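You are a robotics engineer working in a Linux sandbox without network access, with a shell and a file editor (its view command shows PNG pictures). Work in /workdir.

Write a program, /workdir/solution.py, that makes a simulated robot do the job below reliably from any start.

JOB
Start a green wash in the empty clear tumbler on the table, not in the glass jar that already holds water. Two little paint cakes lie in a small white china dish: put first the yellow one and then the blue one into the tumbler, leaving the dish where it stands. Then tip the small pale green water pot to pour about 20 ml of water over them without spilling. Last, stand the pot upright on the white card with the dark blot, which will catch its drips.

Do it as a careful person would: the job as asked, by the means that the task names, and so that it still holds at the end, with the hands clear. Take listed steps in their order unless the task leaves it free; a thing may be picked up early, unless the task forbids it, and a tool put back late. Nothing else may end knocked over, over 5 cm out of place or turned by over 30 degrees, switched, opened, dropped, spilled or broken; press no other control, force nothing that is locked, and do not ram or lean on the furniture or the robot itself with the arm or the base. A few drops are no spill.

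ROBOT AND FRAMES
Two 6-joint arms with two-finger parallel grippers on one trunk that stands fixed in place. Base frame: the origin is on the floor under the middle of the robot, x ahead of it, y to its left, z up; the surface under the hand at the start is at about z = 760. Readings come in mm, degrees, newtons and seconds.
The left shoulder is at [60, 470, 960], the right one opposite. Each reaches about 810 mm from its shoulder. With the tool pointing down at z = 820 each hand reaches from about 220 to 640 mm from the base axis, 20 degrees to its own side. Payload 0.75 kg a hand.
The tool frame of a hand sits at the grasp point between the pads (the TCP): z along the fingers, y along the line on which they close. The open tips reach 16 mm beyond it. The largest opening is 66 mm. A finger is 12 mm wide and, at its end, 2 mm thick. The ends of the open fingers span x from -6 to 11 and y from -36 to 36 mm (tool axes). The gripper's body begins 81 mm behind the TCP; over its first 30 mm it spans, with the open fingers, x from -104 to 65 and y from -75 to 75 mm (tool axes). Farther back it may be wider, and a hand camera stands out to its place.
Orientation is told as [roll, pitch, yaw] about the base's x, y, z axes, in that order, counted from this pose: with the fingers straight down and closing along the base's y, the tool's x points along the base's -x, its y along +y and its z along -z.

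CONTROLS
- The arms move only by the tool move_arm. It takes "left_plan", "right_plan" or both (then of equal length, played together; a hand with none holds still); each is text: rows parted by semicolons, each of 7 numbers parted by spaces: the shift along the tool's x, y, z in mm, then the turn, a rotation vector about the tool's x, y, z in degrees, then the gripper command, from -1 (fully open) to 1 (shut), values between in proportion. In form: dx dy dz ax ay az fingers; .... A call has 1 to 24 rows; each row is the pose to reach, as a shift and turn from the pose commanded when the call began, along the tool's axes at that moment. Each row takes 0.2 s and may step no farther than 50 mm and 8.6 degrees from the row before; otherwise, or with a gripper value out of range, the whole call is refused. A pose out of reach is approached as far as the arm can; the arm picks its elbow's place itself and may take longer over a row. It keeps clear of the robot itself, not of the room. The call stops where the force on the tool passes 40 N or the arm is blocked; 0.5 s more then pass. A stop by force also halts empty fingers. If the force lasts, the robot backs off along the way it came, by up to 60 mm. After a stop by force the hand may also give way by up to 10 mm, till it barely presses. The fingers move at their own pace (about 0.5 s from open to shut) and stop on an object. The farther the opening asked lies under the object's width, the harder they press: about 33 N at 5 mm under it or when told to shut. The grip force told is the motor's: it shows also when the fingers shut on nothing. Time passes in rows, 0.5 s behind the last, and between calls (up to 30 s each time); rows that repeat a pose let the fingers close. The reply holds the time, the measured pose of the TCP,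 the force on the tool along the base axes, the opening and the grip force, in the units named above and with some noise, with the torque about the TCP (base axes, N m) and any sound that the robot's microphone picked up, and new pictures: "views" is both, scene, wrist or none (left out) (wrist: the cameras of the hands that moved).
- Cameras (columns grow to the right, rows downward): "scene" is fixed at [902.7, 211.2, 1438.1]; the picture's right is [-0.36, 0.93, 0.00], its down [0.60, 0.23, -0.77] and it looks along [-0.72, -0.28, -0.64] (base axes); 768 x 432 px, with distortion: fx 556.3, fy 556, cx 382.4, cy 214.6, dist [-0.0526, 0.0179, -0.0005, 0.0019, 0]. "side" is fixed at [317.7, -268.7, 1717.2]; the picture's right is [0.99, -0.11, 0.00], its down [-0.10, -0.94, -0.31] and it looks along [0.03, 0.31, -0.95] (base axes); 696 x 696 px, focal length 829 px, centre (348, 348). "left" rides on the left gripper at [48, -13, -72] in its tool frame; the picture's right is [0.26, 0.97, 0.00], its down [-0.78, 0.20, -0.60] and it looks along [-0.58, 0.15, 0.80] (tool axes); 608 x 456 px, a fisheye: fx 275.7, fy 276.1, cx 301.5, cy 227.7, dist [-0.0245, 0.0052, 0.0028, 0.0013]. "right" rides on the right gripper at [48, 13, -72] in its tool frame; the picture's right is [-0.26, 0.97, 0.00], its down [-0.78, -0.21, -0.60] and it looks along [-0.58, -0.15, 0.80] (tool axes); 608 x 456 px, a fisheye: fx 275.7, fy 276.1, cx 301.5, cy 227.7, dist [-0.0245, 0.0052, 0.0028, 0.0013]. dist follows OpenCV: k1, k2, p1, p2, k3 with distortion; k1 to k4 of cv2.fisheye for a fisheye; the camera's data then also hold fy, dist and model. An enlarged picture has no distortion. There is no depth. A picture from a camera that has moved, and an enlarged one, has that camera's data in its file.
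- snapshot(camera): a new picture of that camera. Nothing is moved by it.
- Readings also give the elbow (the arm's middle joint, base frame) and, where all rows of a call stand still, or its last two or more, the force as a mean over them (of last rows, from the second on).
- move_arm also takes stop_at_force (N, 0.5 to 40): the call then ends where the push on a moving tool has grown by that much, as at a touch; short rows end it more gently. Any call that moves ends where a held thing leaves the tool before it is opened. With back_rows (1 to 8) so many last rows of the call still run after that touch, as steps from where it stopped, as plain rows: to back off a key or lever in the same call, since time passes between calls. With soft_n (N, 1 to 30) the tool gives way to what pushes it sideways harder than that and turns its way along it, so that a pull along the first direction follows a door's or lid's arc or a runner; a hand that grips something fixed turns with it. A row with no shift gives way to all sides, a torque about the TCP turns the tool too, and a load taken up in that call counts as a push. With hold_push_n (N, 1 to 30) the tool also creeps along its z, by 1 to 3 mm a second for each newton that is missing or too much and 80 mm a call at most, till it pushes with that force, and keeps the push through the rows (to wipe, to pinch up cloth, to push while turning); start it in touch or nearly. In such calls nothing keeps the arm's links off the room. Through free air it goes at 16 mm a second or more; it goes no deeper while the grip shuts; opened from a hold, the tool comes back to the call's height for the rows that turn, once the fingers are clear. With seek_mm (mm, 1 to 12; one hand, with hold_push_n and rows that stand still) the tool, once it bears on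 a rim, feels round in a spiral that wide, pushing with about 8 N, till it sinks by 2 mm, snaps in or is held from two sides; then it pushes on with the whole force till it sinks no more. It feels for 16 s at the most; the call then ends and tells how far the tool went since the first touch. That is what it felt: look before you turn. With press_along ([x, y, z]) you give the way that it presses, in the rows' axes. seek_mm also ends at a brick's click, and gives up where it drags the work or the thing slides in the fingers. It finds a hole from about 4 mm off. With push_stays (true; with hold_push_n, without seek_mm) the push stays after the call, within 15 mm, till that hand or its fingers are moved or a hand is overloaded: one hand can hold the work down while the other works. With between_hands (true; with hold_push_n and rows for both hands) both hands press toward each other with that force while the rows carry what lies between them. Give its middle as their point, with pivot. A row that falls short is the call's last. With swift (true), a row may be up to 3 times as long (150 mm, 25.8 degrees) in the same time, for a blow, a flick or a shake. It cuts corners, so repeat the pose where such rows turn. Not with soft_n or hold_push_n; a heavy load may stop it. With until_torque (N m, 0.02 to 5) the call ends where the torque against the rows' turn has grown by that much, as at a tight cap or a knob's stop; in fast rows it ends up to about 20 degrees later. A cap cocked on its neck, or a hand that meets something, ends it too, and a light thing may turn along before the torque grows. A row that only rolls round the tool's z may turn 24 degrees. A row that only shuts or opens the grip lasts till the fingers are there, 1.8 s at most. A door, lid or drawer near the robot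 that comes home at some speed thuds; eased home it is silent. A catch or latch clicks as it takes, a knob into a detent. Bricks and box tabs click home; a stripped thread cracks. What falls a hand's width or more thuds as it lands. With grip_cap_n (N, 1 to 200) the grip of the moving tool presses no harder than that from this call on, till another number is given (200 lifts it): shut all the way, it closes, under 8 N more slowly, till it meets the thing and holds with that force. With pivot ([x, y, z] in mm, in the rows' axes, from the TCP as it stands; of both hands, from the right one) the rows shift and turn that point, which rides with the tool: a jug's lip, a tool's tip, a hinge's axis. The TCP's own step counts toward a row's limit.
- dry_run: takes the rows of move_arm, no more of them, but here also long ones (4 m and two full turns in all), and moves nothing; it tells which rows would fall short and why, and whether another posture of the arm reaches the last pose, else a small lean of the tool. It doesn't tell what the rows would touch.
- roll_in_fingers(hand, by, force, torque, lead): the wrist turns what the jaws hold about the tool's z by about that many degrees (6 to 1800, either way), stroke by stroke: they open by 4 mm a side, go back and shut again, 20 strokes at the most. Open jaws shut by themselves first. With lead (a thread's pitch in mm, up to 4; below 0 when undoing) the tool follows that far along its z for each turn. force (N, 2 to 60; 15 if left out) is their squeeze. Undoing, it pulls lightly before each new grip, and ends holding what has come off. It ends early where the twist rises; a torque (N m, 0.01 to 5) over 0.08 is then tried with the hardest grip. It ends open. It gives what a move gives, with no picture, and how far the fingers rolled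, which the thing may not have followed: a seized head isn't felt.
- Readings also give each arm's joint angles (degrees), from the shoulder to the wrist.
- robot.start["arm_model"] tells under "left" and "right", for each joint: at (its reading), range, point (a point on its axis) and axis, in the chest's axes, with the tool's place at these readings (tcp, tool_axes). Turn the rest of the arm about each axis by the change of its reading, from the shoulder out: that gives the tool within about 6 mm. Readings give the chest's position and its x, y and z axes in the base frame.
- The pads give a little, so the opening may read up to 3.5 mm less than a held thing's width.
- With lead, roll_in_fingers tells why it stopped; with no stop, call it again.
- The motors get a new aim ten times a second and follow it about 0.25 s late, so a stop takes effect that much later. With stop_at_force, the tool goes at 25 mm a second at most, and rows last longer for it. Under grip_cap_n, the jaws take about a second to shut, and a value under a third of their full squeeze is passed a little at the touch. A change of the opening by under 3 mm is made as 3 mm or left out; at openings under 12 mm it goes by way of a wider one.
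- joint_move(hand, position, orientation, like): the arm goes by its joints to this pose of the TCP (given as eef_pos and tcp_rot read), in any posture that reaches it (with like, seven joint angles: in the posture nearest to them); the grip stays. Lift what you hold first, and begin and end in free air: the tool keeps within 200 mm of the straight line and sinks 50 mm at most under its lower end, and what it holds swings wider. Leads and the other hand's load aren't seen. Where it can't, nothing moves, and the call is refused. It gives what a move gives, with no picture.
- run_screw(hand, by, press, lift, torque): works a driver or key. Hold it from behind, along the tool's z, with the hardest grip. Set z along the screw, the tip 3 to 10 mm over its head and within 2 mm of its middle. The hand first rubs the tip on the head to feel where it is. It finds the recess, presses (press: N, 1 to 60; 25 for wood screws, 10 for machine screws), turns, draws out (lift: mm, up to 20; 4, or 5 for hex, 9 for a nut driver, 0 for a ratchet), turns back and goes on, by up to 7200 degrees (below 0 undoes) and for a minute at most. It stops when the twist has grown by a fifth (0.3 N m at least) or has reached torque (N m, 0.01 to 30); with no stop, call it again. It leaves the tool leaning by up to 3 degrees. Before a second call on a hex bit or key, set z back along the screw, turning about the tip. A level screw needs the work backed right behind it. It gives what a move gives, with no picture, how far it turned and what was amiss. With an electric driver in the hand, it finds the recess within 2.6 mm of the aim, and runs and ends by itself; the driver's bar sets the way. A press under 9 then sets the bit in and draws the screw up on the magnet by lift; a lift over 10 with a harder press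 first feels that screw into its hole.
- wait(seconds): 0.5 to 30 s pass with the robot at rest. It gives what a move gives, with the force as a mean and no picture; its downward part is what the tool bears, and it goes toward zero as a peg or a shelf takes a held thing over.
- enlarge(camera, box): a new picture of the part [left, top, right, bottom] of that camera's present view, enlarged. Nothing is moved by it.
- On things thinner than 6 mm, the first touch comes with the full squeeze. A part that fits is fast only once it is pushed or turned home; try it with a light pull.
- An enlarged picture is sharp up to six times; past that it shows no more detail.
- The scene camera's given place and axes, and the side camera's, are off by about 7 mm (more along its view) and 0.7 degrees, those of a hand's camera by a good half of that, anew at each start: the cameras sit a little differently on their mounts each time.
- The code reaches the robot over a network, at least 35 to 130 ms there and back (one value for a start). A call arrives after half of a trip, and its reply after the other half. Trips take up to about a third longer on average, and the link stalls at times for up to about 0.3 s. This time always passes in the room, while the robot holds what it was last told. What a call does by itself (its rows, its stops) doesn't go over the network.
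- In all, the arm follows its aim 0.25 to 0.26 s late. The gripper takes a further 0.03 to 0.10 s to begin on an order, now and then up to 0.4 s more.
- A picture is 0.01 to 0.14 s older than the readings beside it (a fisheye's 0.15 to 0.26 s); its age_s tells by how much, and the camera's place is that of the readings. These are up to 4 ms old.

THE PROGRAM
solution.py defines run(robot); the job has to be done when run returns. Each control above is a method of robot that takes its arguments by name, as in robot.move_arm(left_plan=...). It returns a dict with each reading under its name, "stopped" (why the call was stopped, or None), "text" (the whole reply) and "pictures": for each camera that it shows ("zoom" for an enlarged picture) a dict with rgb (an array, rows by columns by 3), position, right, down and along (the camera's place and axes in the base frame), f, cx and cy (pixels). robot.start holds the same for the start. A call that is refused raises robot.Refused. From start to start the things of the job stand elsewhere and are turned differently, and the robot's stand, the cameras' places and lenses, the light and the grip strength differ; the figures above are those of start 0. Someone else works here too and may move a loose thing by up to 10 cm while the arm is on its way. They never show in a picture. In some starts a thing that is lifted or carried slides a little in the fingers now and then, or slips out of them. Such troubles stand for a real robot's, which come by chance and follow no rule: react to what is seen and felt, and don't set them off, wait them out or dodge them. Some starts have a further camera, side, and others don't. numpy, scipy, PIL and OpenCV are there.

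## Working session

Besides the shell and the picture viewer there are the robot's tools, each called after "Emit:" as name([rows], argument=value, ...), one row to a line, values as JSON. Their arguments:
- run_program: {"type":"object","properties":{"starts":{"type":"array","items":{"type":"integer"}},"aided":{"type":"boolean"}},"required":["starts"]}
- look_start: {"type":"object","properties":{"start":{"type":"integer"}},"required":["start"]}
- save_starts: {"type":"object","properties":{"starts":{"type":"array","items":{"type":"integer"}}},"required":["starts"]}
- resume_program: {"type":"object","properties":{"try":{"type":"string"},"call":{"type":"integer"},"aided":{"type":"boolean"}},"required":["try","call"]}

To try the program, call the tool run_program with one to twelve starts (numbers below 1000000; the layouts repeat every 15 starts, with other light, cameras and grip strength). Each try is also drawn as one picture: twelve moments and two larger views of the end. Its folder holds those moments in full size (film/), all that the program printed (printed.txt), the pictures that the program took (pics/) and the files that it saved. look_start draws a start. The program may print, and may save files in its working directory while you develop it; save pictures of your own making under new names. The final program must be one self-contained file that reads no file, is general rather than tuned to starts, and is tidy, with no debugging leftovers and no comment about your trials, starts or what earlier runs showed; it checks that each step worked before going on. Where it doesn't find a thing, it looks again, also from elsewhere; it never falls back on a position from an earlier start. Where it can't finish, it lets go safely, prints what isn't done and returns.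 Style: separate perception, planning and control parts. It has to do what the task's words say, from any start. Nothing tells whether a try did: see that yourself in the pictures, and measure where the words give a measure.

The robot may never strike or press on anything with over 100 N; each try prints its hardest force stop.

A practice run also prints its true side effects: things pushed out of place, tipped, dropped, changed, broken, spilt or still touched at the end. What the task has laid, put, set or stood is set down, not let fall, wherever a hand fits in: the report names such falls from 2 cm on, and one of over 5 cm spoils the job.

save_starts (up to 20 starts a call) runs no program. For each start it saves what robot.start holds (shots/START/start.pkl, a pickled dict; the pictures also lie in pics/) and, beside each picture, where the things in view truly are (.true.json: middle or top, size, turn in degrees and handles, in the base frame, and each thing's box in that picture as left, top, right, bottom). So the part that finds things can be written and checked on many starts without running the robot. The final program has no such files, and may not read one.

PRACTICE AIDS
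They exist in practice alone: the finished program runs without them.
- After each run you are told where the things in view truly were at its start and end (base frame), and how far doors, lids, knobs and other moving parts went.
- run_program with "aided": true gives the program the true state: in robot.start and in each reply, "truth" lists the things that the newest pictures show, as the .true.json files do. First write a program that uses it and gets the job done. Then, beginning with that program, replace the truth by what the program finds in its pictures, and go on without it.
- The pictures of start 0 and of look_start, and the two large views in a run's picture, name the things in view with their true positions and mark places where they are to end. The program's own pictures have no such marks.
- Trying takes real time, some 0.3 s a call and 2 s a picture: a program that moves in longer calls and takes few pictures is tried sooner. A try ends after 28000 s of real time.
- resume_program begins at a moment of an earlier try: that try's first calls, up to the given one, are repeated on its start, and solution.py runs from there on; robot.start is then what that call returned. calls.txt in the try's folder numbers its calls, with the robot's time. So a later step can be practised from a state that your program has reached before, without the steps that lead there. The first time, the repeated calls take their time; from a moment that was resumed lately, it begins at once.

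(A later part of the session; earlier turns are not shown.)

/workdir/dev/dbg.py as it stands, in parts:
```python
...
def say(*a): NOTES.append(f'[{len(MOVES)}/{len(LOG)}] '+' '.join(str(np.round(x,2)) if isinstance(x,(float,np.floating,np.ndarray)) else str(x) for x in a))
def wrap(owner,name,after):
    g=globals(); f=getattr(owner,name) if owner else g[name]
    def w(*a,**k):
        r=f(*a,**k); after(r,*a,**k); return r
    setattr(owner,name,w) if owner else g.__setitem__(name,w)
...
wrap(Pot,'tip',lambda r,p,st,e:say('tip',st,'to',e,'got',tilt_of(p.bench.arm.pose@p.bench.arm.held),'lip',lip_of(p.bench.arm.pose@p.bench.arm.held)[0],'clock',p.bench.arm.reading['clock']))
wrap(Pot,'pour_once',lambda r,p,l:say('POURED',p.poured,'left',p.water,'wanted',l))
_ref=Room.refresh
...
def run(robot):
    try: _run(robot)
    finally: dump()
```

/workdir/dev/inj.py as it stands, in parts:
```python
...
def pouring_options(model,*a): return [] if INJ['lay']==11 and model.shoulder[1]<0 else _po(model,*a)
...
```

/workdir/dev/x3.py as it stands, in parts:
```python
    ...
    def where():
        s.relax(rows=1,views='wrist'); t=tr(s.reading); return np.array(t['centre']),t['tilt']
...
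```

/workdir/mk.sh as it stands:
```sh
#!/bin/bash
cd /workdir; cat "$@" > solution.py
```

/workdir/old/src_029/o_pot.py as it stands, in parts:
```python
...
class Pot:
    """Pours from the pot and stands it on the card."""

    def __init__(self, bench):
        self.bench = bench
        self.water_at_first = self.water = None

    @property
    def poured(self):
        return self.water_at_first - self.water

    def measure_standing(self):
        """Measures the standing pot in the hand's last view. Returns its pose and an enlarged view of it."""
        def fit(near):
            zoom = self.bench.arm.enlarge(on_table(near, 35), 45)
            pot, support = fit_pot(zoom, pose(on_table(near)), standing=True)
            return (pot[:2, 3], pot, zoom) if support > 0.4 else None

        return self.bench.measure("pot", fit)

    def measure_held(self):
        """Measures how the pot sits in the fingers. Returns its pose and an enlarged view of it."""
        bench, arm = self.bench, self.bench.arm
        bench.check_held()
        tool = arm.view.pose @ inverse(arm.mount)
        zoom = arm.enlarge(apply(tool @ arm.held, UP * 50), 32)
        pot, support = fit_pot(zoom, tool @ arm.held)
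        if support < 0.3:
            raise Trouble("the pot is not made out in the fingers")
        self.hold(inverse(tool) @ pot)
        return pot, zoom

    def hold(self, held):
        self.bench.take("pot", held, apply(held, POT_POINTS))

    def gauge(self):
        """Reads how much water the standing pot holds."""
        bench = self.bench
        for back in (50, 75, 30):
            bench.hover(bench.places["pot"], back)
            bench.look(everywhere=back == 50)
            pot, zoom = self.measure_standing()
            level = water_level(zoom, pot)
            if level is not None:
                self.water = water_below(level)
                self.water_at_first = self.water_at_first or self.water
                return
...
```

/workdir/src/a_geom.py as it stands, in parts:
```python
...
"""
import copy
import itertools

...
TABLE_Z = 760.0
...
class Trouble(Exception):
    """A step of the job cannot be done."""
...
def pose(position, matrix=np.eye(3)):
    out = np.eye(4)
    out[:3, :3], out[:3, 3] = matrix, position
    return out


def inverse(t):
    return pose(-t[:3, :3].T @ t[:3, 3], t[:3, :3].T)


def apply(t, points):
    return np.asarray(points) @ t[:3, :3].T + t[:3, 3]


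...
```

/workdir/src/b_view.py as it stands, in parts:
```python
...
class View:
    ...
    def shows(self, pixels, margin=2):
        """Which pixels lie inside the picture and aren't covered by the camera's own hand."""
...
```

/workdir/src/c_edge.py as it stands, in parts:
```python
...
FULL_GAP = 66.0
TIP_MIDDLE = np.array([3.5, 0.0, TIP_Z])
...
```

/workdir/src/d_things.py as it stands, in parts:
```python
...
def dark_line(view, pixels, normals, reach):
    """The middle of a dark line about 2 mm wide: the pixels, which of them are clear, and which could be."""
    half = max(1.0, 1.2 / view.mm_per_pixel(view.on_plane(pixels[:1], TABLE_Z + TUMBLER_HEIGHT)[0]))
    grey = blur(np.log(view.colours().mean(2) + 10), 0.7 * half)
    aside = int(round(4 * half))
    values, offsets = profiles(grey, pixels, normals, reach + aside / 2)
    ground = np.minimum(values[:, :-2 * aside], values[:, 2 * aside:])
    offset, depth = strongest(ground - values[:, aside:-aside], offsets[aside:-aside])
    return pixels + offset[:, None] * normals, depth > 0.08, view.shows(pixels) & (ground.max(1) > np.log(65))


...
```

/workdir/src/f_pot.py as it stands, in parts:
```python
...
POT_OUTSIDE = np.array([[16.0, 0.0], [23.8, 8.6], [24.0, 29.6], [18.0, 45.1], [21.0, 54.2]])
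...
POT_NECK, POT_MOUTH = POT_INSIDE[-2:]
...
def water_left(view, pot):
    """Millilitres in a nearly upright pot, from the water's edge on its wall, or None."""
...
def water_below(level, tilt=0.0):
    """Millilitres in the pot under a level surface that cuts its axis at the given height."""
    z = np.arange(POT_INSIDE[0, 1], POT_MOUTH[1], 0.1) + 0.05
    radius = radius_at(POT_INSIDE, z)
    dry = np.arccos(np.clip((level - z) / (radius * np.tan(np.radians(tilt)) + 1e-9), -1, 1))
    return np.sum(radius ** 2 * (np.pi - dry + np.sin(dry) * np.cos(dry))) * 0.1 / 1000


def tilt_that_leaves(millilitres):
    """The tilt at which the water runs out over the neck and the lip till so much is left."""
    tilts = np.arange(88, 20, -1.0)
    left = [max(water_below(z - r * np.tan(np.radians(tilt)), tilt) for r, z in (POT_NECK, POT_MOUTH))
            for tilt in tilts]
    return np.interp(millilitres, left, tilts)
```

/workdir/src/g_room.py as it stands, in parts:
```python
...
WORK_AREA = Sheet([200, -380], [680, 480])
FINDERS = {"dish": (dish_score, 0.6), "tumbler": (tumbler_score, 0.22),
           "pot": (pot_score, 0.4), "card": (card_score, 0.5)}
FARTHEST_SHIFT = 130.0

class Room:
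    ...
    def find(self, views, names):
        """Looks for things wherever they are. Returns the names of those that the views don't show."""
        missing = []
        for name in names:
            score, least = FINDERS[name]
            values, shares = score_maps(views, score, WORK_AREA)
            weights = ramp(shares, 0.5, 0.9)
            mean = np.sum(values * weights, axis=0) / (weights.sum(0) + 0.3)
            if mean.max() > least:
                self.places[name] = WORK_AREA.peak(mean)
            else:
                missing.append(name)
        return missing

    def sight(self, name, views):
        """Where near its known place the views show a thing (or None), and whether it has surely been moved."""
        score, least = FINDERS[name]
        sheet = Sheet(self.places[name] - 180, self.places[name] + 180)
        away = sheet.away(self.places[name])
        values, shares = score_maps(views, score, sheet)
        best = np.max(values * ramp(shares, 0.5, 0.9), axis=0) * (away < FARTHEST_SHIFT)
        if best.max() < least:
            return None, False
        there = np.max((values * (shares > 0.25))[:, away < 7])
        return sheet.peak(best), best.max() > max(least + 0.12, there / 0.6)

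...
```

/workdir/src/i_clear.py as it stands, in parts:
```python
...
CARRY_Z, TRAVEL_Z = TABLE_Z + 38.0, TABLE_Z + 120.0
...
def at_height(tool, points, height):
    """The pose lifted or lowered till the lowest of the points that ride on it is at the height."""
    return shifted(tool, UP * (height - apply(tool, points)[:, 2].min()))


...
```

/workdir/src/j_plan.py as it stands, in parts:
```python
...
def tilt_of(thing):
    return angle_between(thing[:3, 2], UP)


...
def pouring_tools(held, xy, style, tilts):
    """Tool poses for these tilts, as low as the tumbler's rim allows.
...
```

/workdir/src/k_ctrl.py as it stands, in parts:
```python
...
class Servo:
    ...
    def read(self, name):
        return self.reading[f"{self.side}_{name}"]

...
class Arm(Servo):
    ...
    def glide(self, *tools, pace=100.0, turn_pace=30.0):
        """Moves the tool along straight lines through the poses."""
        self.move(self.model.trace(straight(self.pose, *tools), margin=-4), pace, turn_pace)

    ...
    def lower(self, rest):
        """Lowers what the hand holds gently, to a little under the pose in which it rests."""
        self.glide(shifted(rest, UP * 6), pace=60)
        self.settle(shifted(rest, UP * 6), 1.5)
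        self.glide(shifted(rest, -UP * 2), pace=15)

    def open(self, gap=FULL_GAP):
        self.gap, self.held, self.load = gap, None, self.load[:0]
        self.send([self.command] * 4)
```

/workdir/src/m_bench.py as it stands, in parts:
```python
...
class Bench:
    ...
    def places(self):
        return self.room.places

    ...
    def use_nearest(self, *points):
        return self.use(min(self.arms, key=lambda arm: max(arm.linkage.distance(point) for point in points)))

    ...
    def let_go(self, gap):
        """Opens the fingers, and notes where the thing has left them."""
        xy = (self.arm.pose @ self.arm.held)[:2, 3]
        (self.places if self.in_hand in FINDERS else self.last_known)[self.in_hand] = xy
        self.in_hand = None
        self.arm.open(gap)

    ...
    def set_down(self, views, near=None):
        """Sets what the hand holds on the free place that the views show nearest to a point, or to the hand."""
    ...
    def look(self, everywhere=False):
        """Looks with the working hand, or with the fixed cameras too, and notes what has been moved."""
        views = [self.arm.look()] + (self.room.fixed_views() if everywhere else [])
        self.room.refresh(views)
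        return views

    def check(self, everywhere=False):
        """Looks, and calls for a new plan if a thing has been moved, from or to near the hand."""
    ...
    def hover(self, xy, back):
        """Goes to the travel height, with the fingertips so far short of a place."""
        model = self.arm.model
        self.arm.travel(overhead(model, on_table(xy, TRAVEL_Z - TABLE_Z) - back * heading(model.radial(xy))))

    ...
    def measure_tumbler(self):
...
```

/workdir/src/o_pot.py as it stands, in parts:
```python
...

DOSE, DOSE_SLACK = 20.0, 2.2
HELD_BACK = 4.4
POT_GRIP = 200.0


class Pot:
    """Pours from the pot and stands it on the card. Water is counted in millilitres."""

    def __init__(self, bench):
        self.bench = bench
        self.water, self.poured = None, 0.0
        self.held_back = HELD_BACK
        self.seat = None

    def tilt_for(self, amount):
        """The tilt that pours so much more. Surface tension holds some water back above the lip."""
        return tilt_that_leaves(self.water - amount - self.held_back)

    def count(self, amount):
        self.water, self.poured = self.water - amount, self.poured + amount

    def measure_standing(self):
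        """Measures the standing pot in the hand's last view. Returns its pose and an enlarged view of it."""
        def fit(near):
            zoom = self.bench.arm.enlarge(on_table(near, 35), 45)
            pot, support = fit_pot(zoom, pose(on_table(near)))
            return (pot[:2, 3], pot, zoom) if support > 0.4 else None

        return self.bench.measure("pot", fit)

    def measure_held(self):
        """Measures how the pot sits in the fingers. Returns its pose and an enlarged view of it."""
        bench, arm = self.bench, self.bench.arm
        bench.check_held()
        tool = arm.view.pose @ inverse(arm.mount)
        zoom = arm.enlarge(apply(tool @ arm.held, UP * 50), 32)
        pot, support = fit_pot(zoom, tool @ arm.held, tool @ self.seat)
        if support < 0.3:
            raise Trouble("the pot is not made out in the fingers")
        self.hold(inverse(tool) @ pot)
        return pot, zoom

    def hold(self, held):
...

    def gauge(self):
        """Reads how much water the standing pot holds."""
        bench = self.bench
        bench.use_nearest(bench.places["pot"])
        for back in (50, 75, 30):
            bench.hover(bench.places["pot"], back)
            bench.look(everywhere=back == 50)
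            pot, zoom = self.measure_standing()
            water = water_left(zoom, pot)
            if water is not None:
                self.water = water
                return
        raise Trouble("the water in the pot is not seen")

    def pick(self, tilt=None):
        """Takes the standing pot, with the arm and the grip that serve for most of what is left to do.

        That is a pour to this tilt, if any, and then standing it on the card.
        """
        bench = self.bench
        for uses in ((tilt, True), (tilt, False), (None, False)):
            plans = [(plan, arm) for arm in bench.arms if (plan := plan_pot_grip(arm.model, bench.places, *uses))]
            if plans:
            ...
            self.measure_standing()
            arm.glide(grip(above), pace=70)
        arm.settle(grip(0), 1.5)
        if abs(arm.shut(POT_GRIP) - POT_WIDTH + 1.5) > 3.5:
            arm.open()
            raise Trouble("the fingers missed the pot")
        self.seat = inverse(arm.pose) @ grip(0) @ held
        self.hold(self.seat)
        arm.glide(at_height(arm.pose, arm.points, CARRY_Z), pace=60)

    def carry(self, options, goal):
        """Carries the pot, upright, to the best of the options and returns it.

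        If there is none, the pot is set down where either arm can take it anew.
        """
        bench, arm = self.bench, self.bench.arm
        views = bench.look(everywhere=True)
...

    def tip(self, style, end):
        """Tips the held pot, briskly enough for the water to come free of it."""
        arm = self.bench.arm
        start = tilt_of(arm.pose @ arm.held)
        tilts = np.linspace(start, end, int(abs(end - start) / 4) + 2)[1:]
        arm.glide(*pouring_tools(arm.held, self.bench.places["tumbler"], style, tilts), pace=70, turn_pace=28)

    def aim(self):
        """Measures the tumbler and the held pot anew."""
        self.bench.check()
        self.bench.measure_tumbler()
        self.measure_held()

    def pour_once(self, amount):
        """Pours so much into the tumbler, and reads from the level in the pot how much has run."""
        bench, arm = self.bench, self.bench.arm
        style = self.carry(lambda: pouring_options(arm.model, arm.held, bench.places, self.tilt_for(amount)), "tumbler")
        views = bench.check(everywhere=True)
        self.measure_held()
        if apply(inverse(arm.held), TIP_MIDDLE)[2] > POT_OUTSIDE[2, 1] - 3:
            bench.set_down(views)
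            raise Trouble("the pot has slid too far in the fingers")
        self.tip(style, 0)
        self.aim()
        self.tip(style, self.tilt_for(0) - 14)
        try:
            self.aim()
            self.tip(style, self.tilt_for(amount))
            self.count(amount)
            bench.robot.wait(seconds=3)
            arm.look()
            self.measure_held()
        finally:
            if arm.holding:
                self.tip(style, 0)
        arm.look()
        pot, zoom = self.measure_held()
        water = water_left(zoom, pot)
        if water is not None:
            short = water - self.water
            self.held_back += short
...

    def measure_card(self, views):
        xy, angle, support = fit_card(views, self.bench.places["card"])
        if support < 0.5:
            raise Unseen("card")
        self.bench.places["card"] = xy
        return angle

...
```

```bash
cd /workdir && cp -r src old/src_037 && python3 - <<'EOF'
import re
def sub(f,a,b,n=1):
    s=open(f).read(); assert s.count(a)>=1,(f,a); open(f,'w').write(s.replace(a,b) if n==0 else s.replace(a,b,n))
sub('src/d_things.py','''    return pixels + offset[:, None] * normals, depth > 0.08, view.shows(pixels) & (ground.max(1) > np.log(65))
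''','''    light = ground.max(1) > np.log(65)
    clear = depth > np.where(light, 0.08, 0.25)
    return pixels + offset[:, None] * normals, clear, view.shows(pixels) & (light | clear)
''')
sub('src/f_pot.py','''def tilt_that_leaves(millilitres):
    """The tilt at which the water runs out over the neck and the lip till so much is left."""
    tilts = np.arange(88, 20, -1.0)
    left = [max(water_below(z - r * np.tan(np.radians(tilt)), tilt) for r, z in (POT_NECK, POT_MOUTH))
            for tilt in tilts]
    return np.interp(millilitres, left, tilts)


''','''def water_kept(tilt):
    """Millilitres that lie under the neck or the lip of a pot at this tilt."""
    return max(water_below(z - r * np.tan(np.radians(tilt)), tilt) for r, z in (POT_NECK, POT_MOUTH))


def tilt_that_keeps(millilitres):
    tilts = np.arange(88, 20, -1.0)
    return np.interp(millilitres, [water_kept(tilt) for tilt in tilts], tilts)

''')
sub('src/g_room.py','''FINDERS = {"dish": (dish_score, 0.6), "tumbler": (tumbler_score, 0.22),
           "pot": (pot_score, 0.4), "card": (card_score, 0.5)}
''','''Finder = collections.namedtuple("Finder", "score least play")
FINDERS = {"dish": Finder(dish_score, 0.6, 7.0), "tumbler": Finder(tumbler_score, 0.22, 7.0),
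           "pot": Finder(pot_score, 0.4, 7.0), "card": Finder(card_score, 0.5, 25.0)}
''')
sub('src/g_room.py','''            score, least = FINDERS[name]
            values''','''            score, least, _ = FINDERS[name]
            values''')
sub('src/g_room.py','''        score, least = FINDERS[name]
        sheet''','''        score, least, play = FINDERS[name]
        sheet''')
sub('src/g_room.py','[:, away < 7])','[:, away < play])')
sub('src/a_geom.py','import copy\n','import collections\nimport copy\n')
s=open('src/o_pot.py').read()
a=s.index('DOSE, DOSE_SLACK'); b=s.index('    def measure_standing')
s=s[:a]+'''DOSE, DOSE_SLACK = 20.0, 2.2
HELD_BACK, HELD_BACK_RANGE = 4.4, (2.0, 7.5)
POT_GRIP = 200.0


class Pot:
    """Pours from the pot and stands it on the card. Water is counted in millilitres."""

    def __init__(self, bench):
        self.bench = bench
        self.fill = self.water = None
        self.held_back = HELD_BACK
        self.steepest = None
        self.seat = None

    @property
    def poured(self):
        return self.fill - self.water

    @property
    def pouring_tilt(self):
        return self.tilt_for(self.fill - DOSE)

    def tilt_for(self, water):
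        """The tilt at which so much stays in the pot. Surface tension holds some back above the lip."""
        return tilt_that_keeps(water - self.held_back)

'''+s[b:]
a=s.index('    def gauge'); b=s.index('    def pick')
s=s[:a]+'''    @property
    def slid(self):
        """Whether the fingertips have come off the belly of the held pot."""
        return apply(inverse(self.bench.arm.held), TIP_MIDDLE)[2] > POT_OUTSIDE[2, 1] - 3

    def level_standing(self):
        bench = self.bench
        bench.use_nearest(bench.places["pot"])
        for back in (50, 75, 30):
            bench.hover(bench.places["pot"], back)
            bench.look(everywhere=back == 50)
            water = water_left(*self.measure_standing())
            if water is not None:
                return water
        raise Trouble("the water in the pot is not seen")

    def level_held(self):
        self.bench.arm.look()
        zoom, pot = self.measure_held()
        return water_left(zoom, pot) if tilt_of(pot) < 15 else None

    def gauge(self):
        """Reads how much water the pot holds. Where the held pot doesn't show it, its steepest tilt tells."""
        if self.steepest is None:
            if not self.bench.in_hand:
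                self.fill = self.water = self.level_standing()
            return
        water, kept = self.level_held() if self.bench.in_hand else self.level_standing(), water_kept(self.steepest)
        self.water = min(self.water, kept + self.held_back) if water is None else water
        self.held_back = np.clip(self.water - kept, *HELD_BACK_RANGE)

'''+s[b:]
s=s.replace('''Returns its pose and an enlarged view of it."""
        def fit''','''Returns an enlarged view of it and its pose."""
        def fit''').replace('return (pot[:2, 3], pot, zoom) if','return (pot[:2, 3], zoom, pot) if')
s=s.replace('in the fingers. Returns its pose and an enlarged view of it.','in the fingers. Returns an enlarged view of it and its pose.').replace('        return pot, zoom\n','        return zoom, pot\n')
s=s.replace('''        arm.glide(at_height(arm.pose, arm.points, CARRY_Z), pace=60)
''','''        arm.glide(at_height(arm.pose, arm.points, CARRY_Z), pace=60)
        arm.look()
        self.measure_held()
        if self.slid:
            arm.lower(at_height(arm.pose, arm.load, TABLE_Z))
            bench.let_go(FULL_GAP)
            raise Trouble("the pot has slid too far in the fingers")
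''')
a=s.index('    def tip'); b=s.index('    def measure_card')
s=s[:a]+'''    def tip(self, style, end):
        """Tips the held pot, briskly enough for the water to come free of it."""
        arm = self.bench.arm
        start = tilt_of(arm.pose @ arm.held)
        tilts = np.linspace(start, end, int(abs(end - start) / 4) + 2)[1:]
        tools = pouring_tools(arm.held, self.bench.places["tumbler"], style, tilts)
        if tilt_of(tools[-1] @ arm.held) < end - 1:
            raise Trouble("the pot has turned too far in the fingers")
        arm.glide(*tools, pace=70, turn_pace=28)

    def aim(self):
        """Measures the tumbler and the held pot anew."""
        self.bench.check()
        self.bench.measure_tumbler()
        self.measure_held()

    def pour_once(self):
        """Carries the pot to the tumbler, tips it till the dose should have run, and rights it again."""
        bench, arm = self.bench, self.bench.arm
        style = self.carry(lambda: pouring_options(arm.model, arm.held, bench.places, self.pouring_tilt), "tumbler")
        views = bench.check(everywhere=True)
        self.measure_held()
        if self.slid:
            bench.set_down(views)
            raise Trouble("the pot has slid too far in the fingers")
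        self.tip(style, 0)
        self.aim()
        self.tip(style, self.tilt_for(self.water) - 14)
        try:
            self.aim()
            self.tip(style, self.pouring_tilt)
            self.steepest = tilt_of(arm.pose @ arm.held)
            bench.robot.wait(seconds=3)
            arm.look()
            self.measure_held()
            self.steepest = tilt_of(arm.pose @ arm.held)
        finally:
            if arm.holding:
                self.tip(style, 0)

    def pour(self):
        """Pours till the level in the pot tells that the dose has run."""
        for left in reversed(range(4)):
            self.gauge()
            if self.poured > DOSE - DOSE_SLACK:
                return
            if not left:
                raise Trouble(f"only {self.poured:.0f} ml have run")
            if self.bench.in_hand is None:
                self.pick(self.pouring_tilt)
            self.pour_once()

'''+s[b:]
open('src/o_pot.py','w').write(s)
sub('dev/dbg.py',"wrap(Pot,'pour_once',lambda r,p,l:say('POURED',p.poured,'left',p.water,'wanted',l))","wrap(Pot,'gauge',lambda r,p:p.steepest is not None and say('POURED',p.poured,'left',p.water,'tilt',p.steepest,'hb',p.held_back))")
EOF
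grep -n "info" src/*.py; sed -n 1,140p src/o_pot.py
```

```text
src/b_view.py:226:        view.info = (len(good), int(good.sum()), spread[:3].max().round(2), spread[3:].max().round(2))
src/c_edge.py:78:    views[0].info = np.abs(fit.fun).mean()
src/e_cake.py:88:    views[0].info = np.percentile(np.abs(fit.fun[:-6]), 70)
src/f_pot.py:112:    view.info = (x.round(2), int(use.sum()), int(shown.sum()), np.median(np.abs(fit.fun)).round(2))
# ======================================================================================
# The job: the pot
# ======================================================================================

DOSE, DOSE_SLACK = 20.0, 2.2
HELD_BACK, HELD_BACK_RANGE = 4.4, (2.0, 7.5)
POT_GRIP = 200.0


class Pot:
    """Pours from the pot and stands it on the card. Water is counted in millilitres."""

    def __init__(self, bench):
        self.bench = bench
        self.fill = self.water = None
        self.held_back = HELD_BACK
        self.steepest = None
        self.seat = None

    @property
    def poured(self):
        return self.fill - self.water

    @property
    def pouring_tilt(self):
        return self.tilt_for(self.fill - DOSE)

    def tilt_for(self, water):
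        """The tilt at which so much stays in the pot. Surface tension holds some back above the lip."""
        return tilt_that_keeps(water - self.held_back)

    def measure_standing(self):
        """Measures the standing pot in the hand's last view. Returns an enlarged view of it and its pose."""
        def fit(near):
            zoom = self.bench.arm.enlarge(on_table(near, 35), 45)
            pot, support = fit_pot(zoom, pose(on_table(near)))
            return (pot[:2, 3], zoom, pot) if support > 0.4 else None

        return self.bench.measure("pot", fit)

    def measure_held(self):
        """Measures how the pot sits in the fingers. Returns an enlarged view of it and its pose."""
        bench, arm = self.bench, self.bench.arm
        bench.check_held()
        tool = arm.view.pose @ inverse(arm.mount)
        zoom = arm.enlarge(apply(tool @ arm.held, UP * 50), 32)
        pot, support = fit_pot(zoom, tool @ arm.held, tool @ self.seat)
        if support < 0.3:
            raise Trouble("the pot is not made out in the fingers")
        self.hold(inverse(tool) @ pot)
        return zoom, pot

    def hold(self, held):
        self.bench.take("pot", held, apply(held, POT_POINTS))

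    @property
    def slid(self):
        """Whether the fingertips have come off the belly of the held pot."""
        return apply(inverse(self.bench.arm.held), TIP_MIDDLE)[2] > POT_OUTSIDE[2, 1] - 3

    def level_standing(self):
        bench = self.bench
        bench.use_nearest(bench.places["pot"])
        for back in (50, 75, 30):
            bench.hover(bench.places["pot"], back)
            bench.look(everywhere=back == 50)
            water = water_left(*self.measure_standing())
            if water is not None:
                return water
        raise Trouble("the water in the pot is not seen")

    def level_held(self):
        self.bench.arm.look()
        zoom, pot = self.measure_held()
        return water_left(zoom, pot) if tilt_of(pot) < 15 else None

    def gauge(self):
        """Reads how much water the pot holds. Where the held pot doesn't show it, its steepest tilt tells."""
        if self.steepest is None:
            if not self.bench.in_hand:
                self.fill = self.water = self.level_standing()
            return
        water, kept = self.level_held() if self.bench.in_hand else self.level_standing(), water_kept(self.steepest)
        self.water = min(self.water, kept + self.held_back) if water is None else water
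        self.held_back = np.clip(self.water - kept, *HELD_BACK_RANGE)

    def pick(self, tilt=None):
        """Takes the standing pot, with the arm and the grip that serve for most of what is left to do.

        That is a pour to this tilt, if any, and then standing it on the card.
        """
        bench = self.bench
        for uses in ((tilt, True), (tilt, False), (None, False)):
            plans = [(plan, arm) for arm in bench.arms if (plan := plan_pot_grip(arm.model, bench.places, *uses))]
            if plans:
                break
        else:
            raise Trouble("the pot is out of reach")
        (_, held, azimuth), arm = min(plans, key=lambda pair: pair[0][0])
        bench.use(arm)

        def grip(above):
            return standing_tool(held, on_table(bench.places["pot"], above), azimuth)

        arm.travel(arm.model.joints(grip(TRAVEL_Z - TABLE_Z), margin=-4))
        for above in (45, 0):
            bench.check(everywhere=above > 0)
            self.measure_standing()
            arm.glide(grip(above), pace=70)
        arm.settle(grip(0), 1.5)
        if abs(arm.shut(POT_GRIP) - POT_WIDTH + 1.5) > 3.5:
            arm.open()
            raise Trouble("the fingers missed the pot")
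        self.seat = inverse(arm.pose) @ grip(0) @ held
        self.hold(self.seat)
        arm.glide(at_height(arm.pose, arm.points, CARRY_Z), pace=60)
        arm.look()
        self.measure_held()
        if self.slid:
            arm.lower(at_height(arm.pose, arm.load, TABLE_Z))
            bench.let_go(FULL_GAP)
            raise Trouble("the pot has slid too far in the fingers")

    def carry(self, options, goal):
        """Carries the pot, upright, to the best of the options and returns it.

        If there is none, the pot is set down where either arm can take it anew.
        """
        bench, arm = self.bench, self.bench.arm
        views = bench.look(everywhere=True)
        self.measure_held()
        choice = next_option(arm.model, arm.held, arm.pose, options(), bench.places)
        if choice is None:
            bench.set_down(views, near=BETWEEN_ARMS)
            raise Trouble(f"the {goal} is out of reach with this grip")
        arm.move(choice[3], 100, 30)
        return choice[1]

    def tip(self, style, end):
        """Tips the held pot, briskly enough for the water to come free of it."""
```

```bash
cd /workdir && python3 - <<'EOF'
s=open('src/o_pot.py').read()
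def rep(a,b):
    global s
    assert s.count(a)==1,a; s=s.replace(a,b)
rep('''        self.fill = self.water = None
        self.held_back = HELD_BACK
        self.steepest = None
        self.seat = None

    @property
    def poured(self):
        return self.fill - self.water

    @property
    def pouring_tilt(self):
        return self.tilt_for(self.fill - DOSE)

    def tilt_for(self, water):
        """The tilt at which so much stays in the pot. Surface tension holds some back above the lip."""
        return tilt_that_keeps(water - self.held_back)
''','''        self.fill = 0.0
        self.held_back = HELD_BACK
        self.steepest = 0.0
        self.seat = None

    @property
    def poured(self):
        return max(self.fill - water_kept(self.steepest) - self.held_back, 0.0)

    def tilt_for(self, amount):
        """The tilt at which so much has run in all. Surface tension holds some water back above the lip."""
        return tilt_that_keeps(self.fill - amount - self.held_back)
''')
a=s.index('    def gauge'); b=s.index('    def pick')
s=s[:a]+'''    def gauge(self):
        """Reads the level in the pot: before a pour it tells the fill, and after one what the lip has held back."""
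        if self.poured:
            water = self.level_held() if self.bench.in_hand else self.level_standing()
            if water is not None:
                self.held_back = np.clip(water - water_kept(self.steepest), *HELD_BACK_RANGE)
        elif not self.bench.in_hand:
            self.fill = self.level_standing()

'''+s[b:]
s=s.replace('self.pouring_tilt','self.tilt_for(DOSE)').replace('self.tilt_for(self.water) - 14','self.tilt_for(self.poured) - 14')
rep('''            self.steepest = tilt_of(arm.pose @ arm.held)
            bench.robot.wait(seconds=3)
            arm.look()
            self.measure_held()
            self.steepest = tilt_of(arm.pose @ arm.held)
        finally:
            if arm.holding:
''','''            bench.robot.wait(seconds=3)
            arm.look()
            self.measure_held()
        finally:
            self.steepest = max(self.steepest, tilt_of(arm.pose @ arm.held))
            if arm.holding:
''')
open('src/o_pot.py','w').write(s)
s=open('dev/dbg.py').read()
rep("p.steepest is not None and say('POURED',p.poured,'left',p.water,'tilt'","p.poured and say('POURED',p.poured,'fill',p.fill,'tilt'")
open('dev/dbg.py','w').write(s)
EOF
sed -n 125,185p src/o_pot.py; python3 -c "
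exec(open('/workdir/dev/load.py').read())
print([round(water_kept(t),1) for t in (0,20,40,50,60,70,76,88)], tilt_that_keeps(10))"
```

```text
        views = bench.look(everywhere=True)
        self.measure_held()
        choice = next_option(arm.model, arm.held, arm.pose, options(), bench.places)
        if choice is None:
            bench.set_down(views, near=BETWEEN_ARMS)
            raise Trouble(f"the {goal} is out of reach with this grip")
        arm.move(choice[3], 100, 30)
        return choice[1]

    def tip(self, style, end):
        """Tips the held pot, briskly enough for the water to come free of it."""
        arm = self.bench.arm
        start = tilt_of(arm.pose @ arm.held)
        tilts = np.linspace(start, end, int(abs(end - start) / 4) + 2)[1:]
        tools = pouring_tools(arm.held, self.bench.places["tumbler"], style, tilts)
        if tilt_of(tools[-1] @ arm.held) < end - 1:
            raise Trouble("the pot has turned too far in the fingers")
        arm.glide(*tools, pace=70, turn_pace=28)

    def aim(self):
        """Measures the tumbler and the held pot anew."""
        self.bench.check()
        self.bench.measure_tumbler()
        self.measure_held()

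    def pour_once(self):
        """Carries the pot to the tumbler, tips it till the dose should have run, and rights it again."""
        bench, arm = self.bench, self.bench.arm
        style = self.carry(lambda: pouring_options(arm.model, arm.held, bench.places, self.tilt_for(DOSE)), "tumbler")
        views = bench.check(everywhere=True)
        self.measure_held()
        if self.slid:
            bench.set_down(views)
            raise Trouble("the pot has slid too far in the fingers")
        self.tip(style, 0)
        self.aim()
        self.tip(style, self.tilt_for(self.poured) - 14)
        try:
            self.aim()
            self.tip(style, self.tilt_for(DOSE))
            bench.robot.wait(seconds=3)
            arm.look()
            self.measure_held()
        finally:
            self.steepest = max(self.steepest, tilt_of(arm.pose @ arm.held))
            if arm.holding:
                self.tip(style, 0)

    def pour(self):
        """Pours till the level in the pot tells that the dose has run."""
        for left in reversed(range(4)):
            self.gauge()
            if self.poured > DOSE - DOSE_SLACK:
                return
            if not left:
                raise Trouble(f"only {self.poured:.0f} ml have run")
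            if self.bench.in_hand is None:
                self.pick(self.tilt_for(DOSE))
            self.pour_once()

    def measure_card(self, views):
[np.float64(62.4), np.float64(55.7), np.float64(45.6), np.float64(36.6), np.float64(25.0), np.float64(14.4), np.float64(10.6), np.float64(4.5)] 77.06029298716703
```

```bash
cd /workdir && ./mk.sh src/*.py dev/dbg.py && python3 -c "import ast;ast.parse(open('solution.py').read())"
```

```text
(no output)
```

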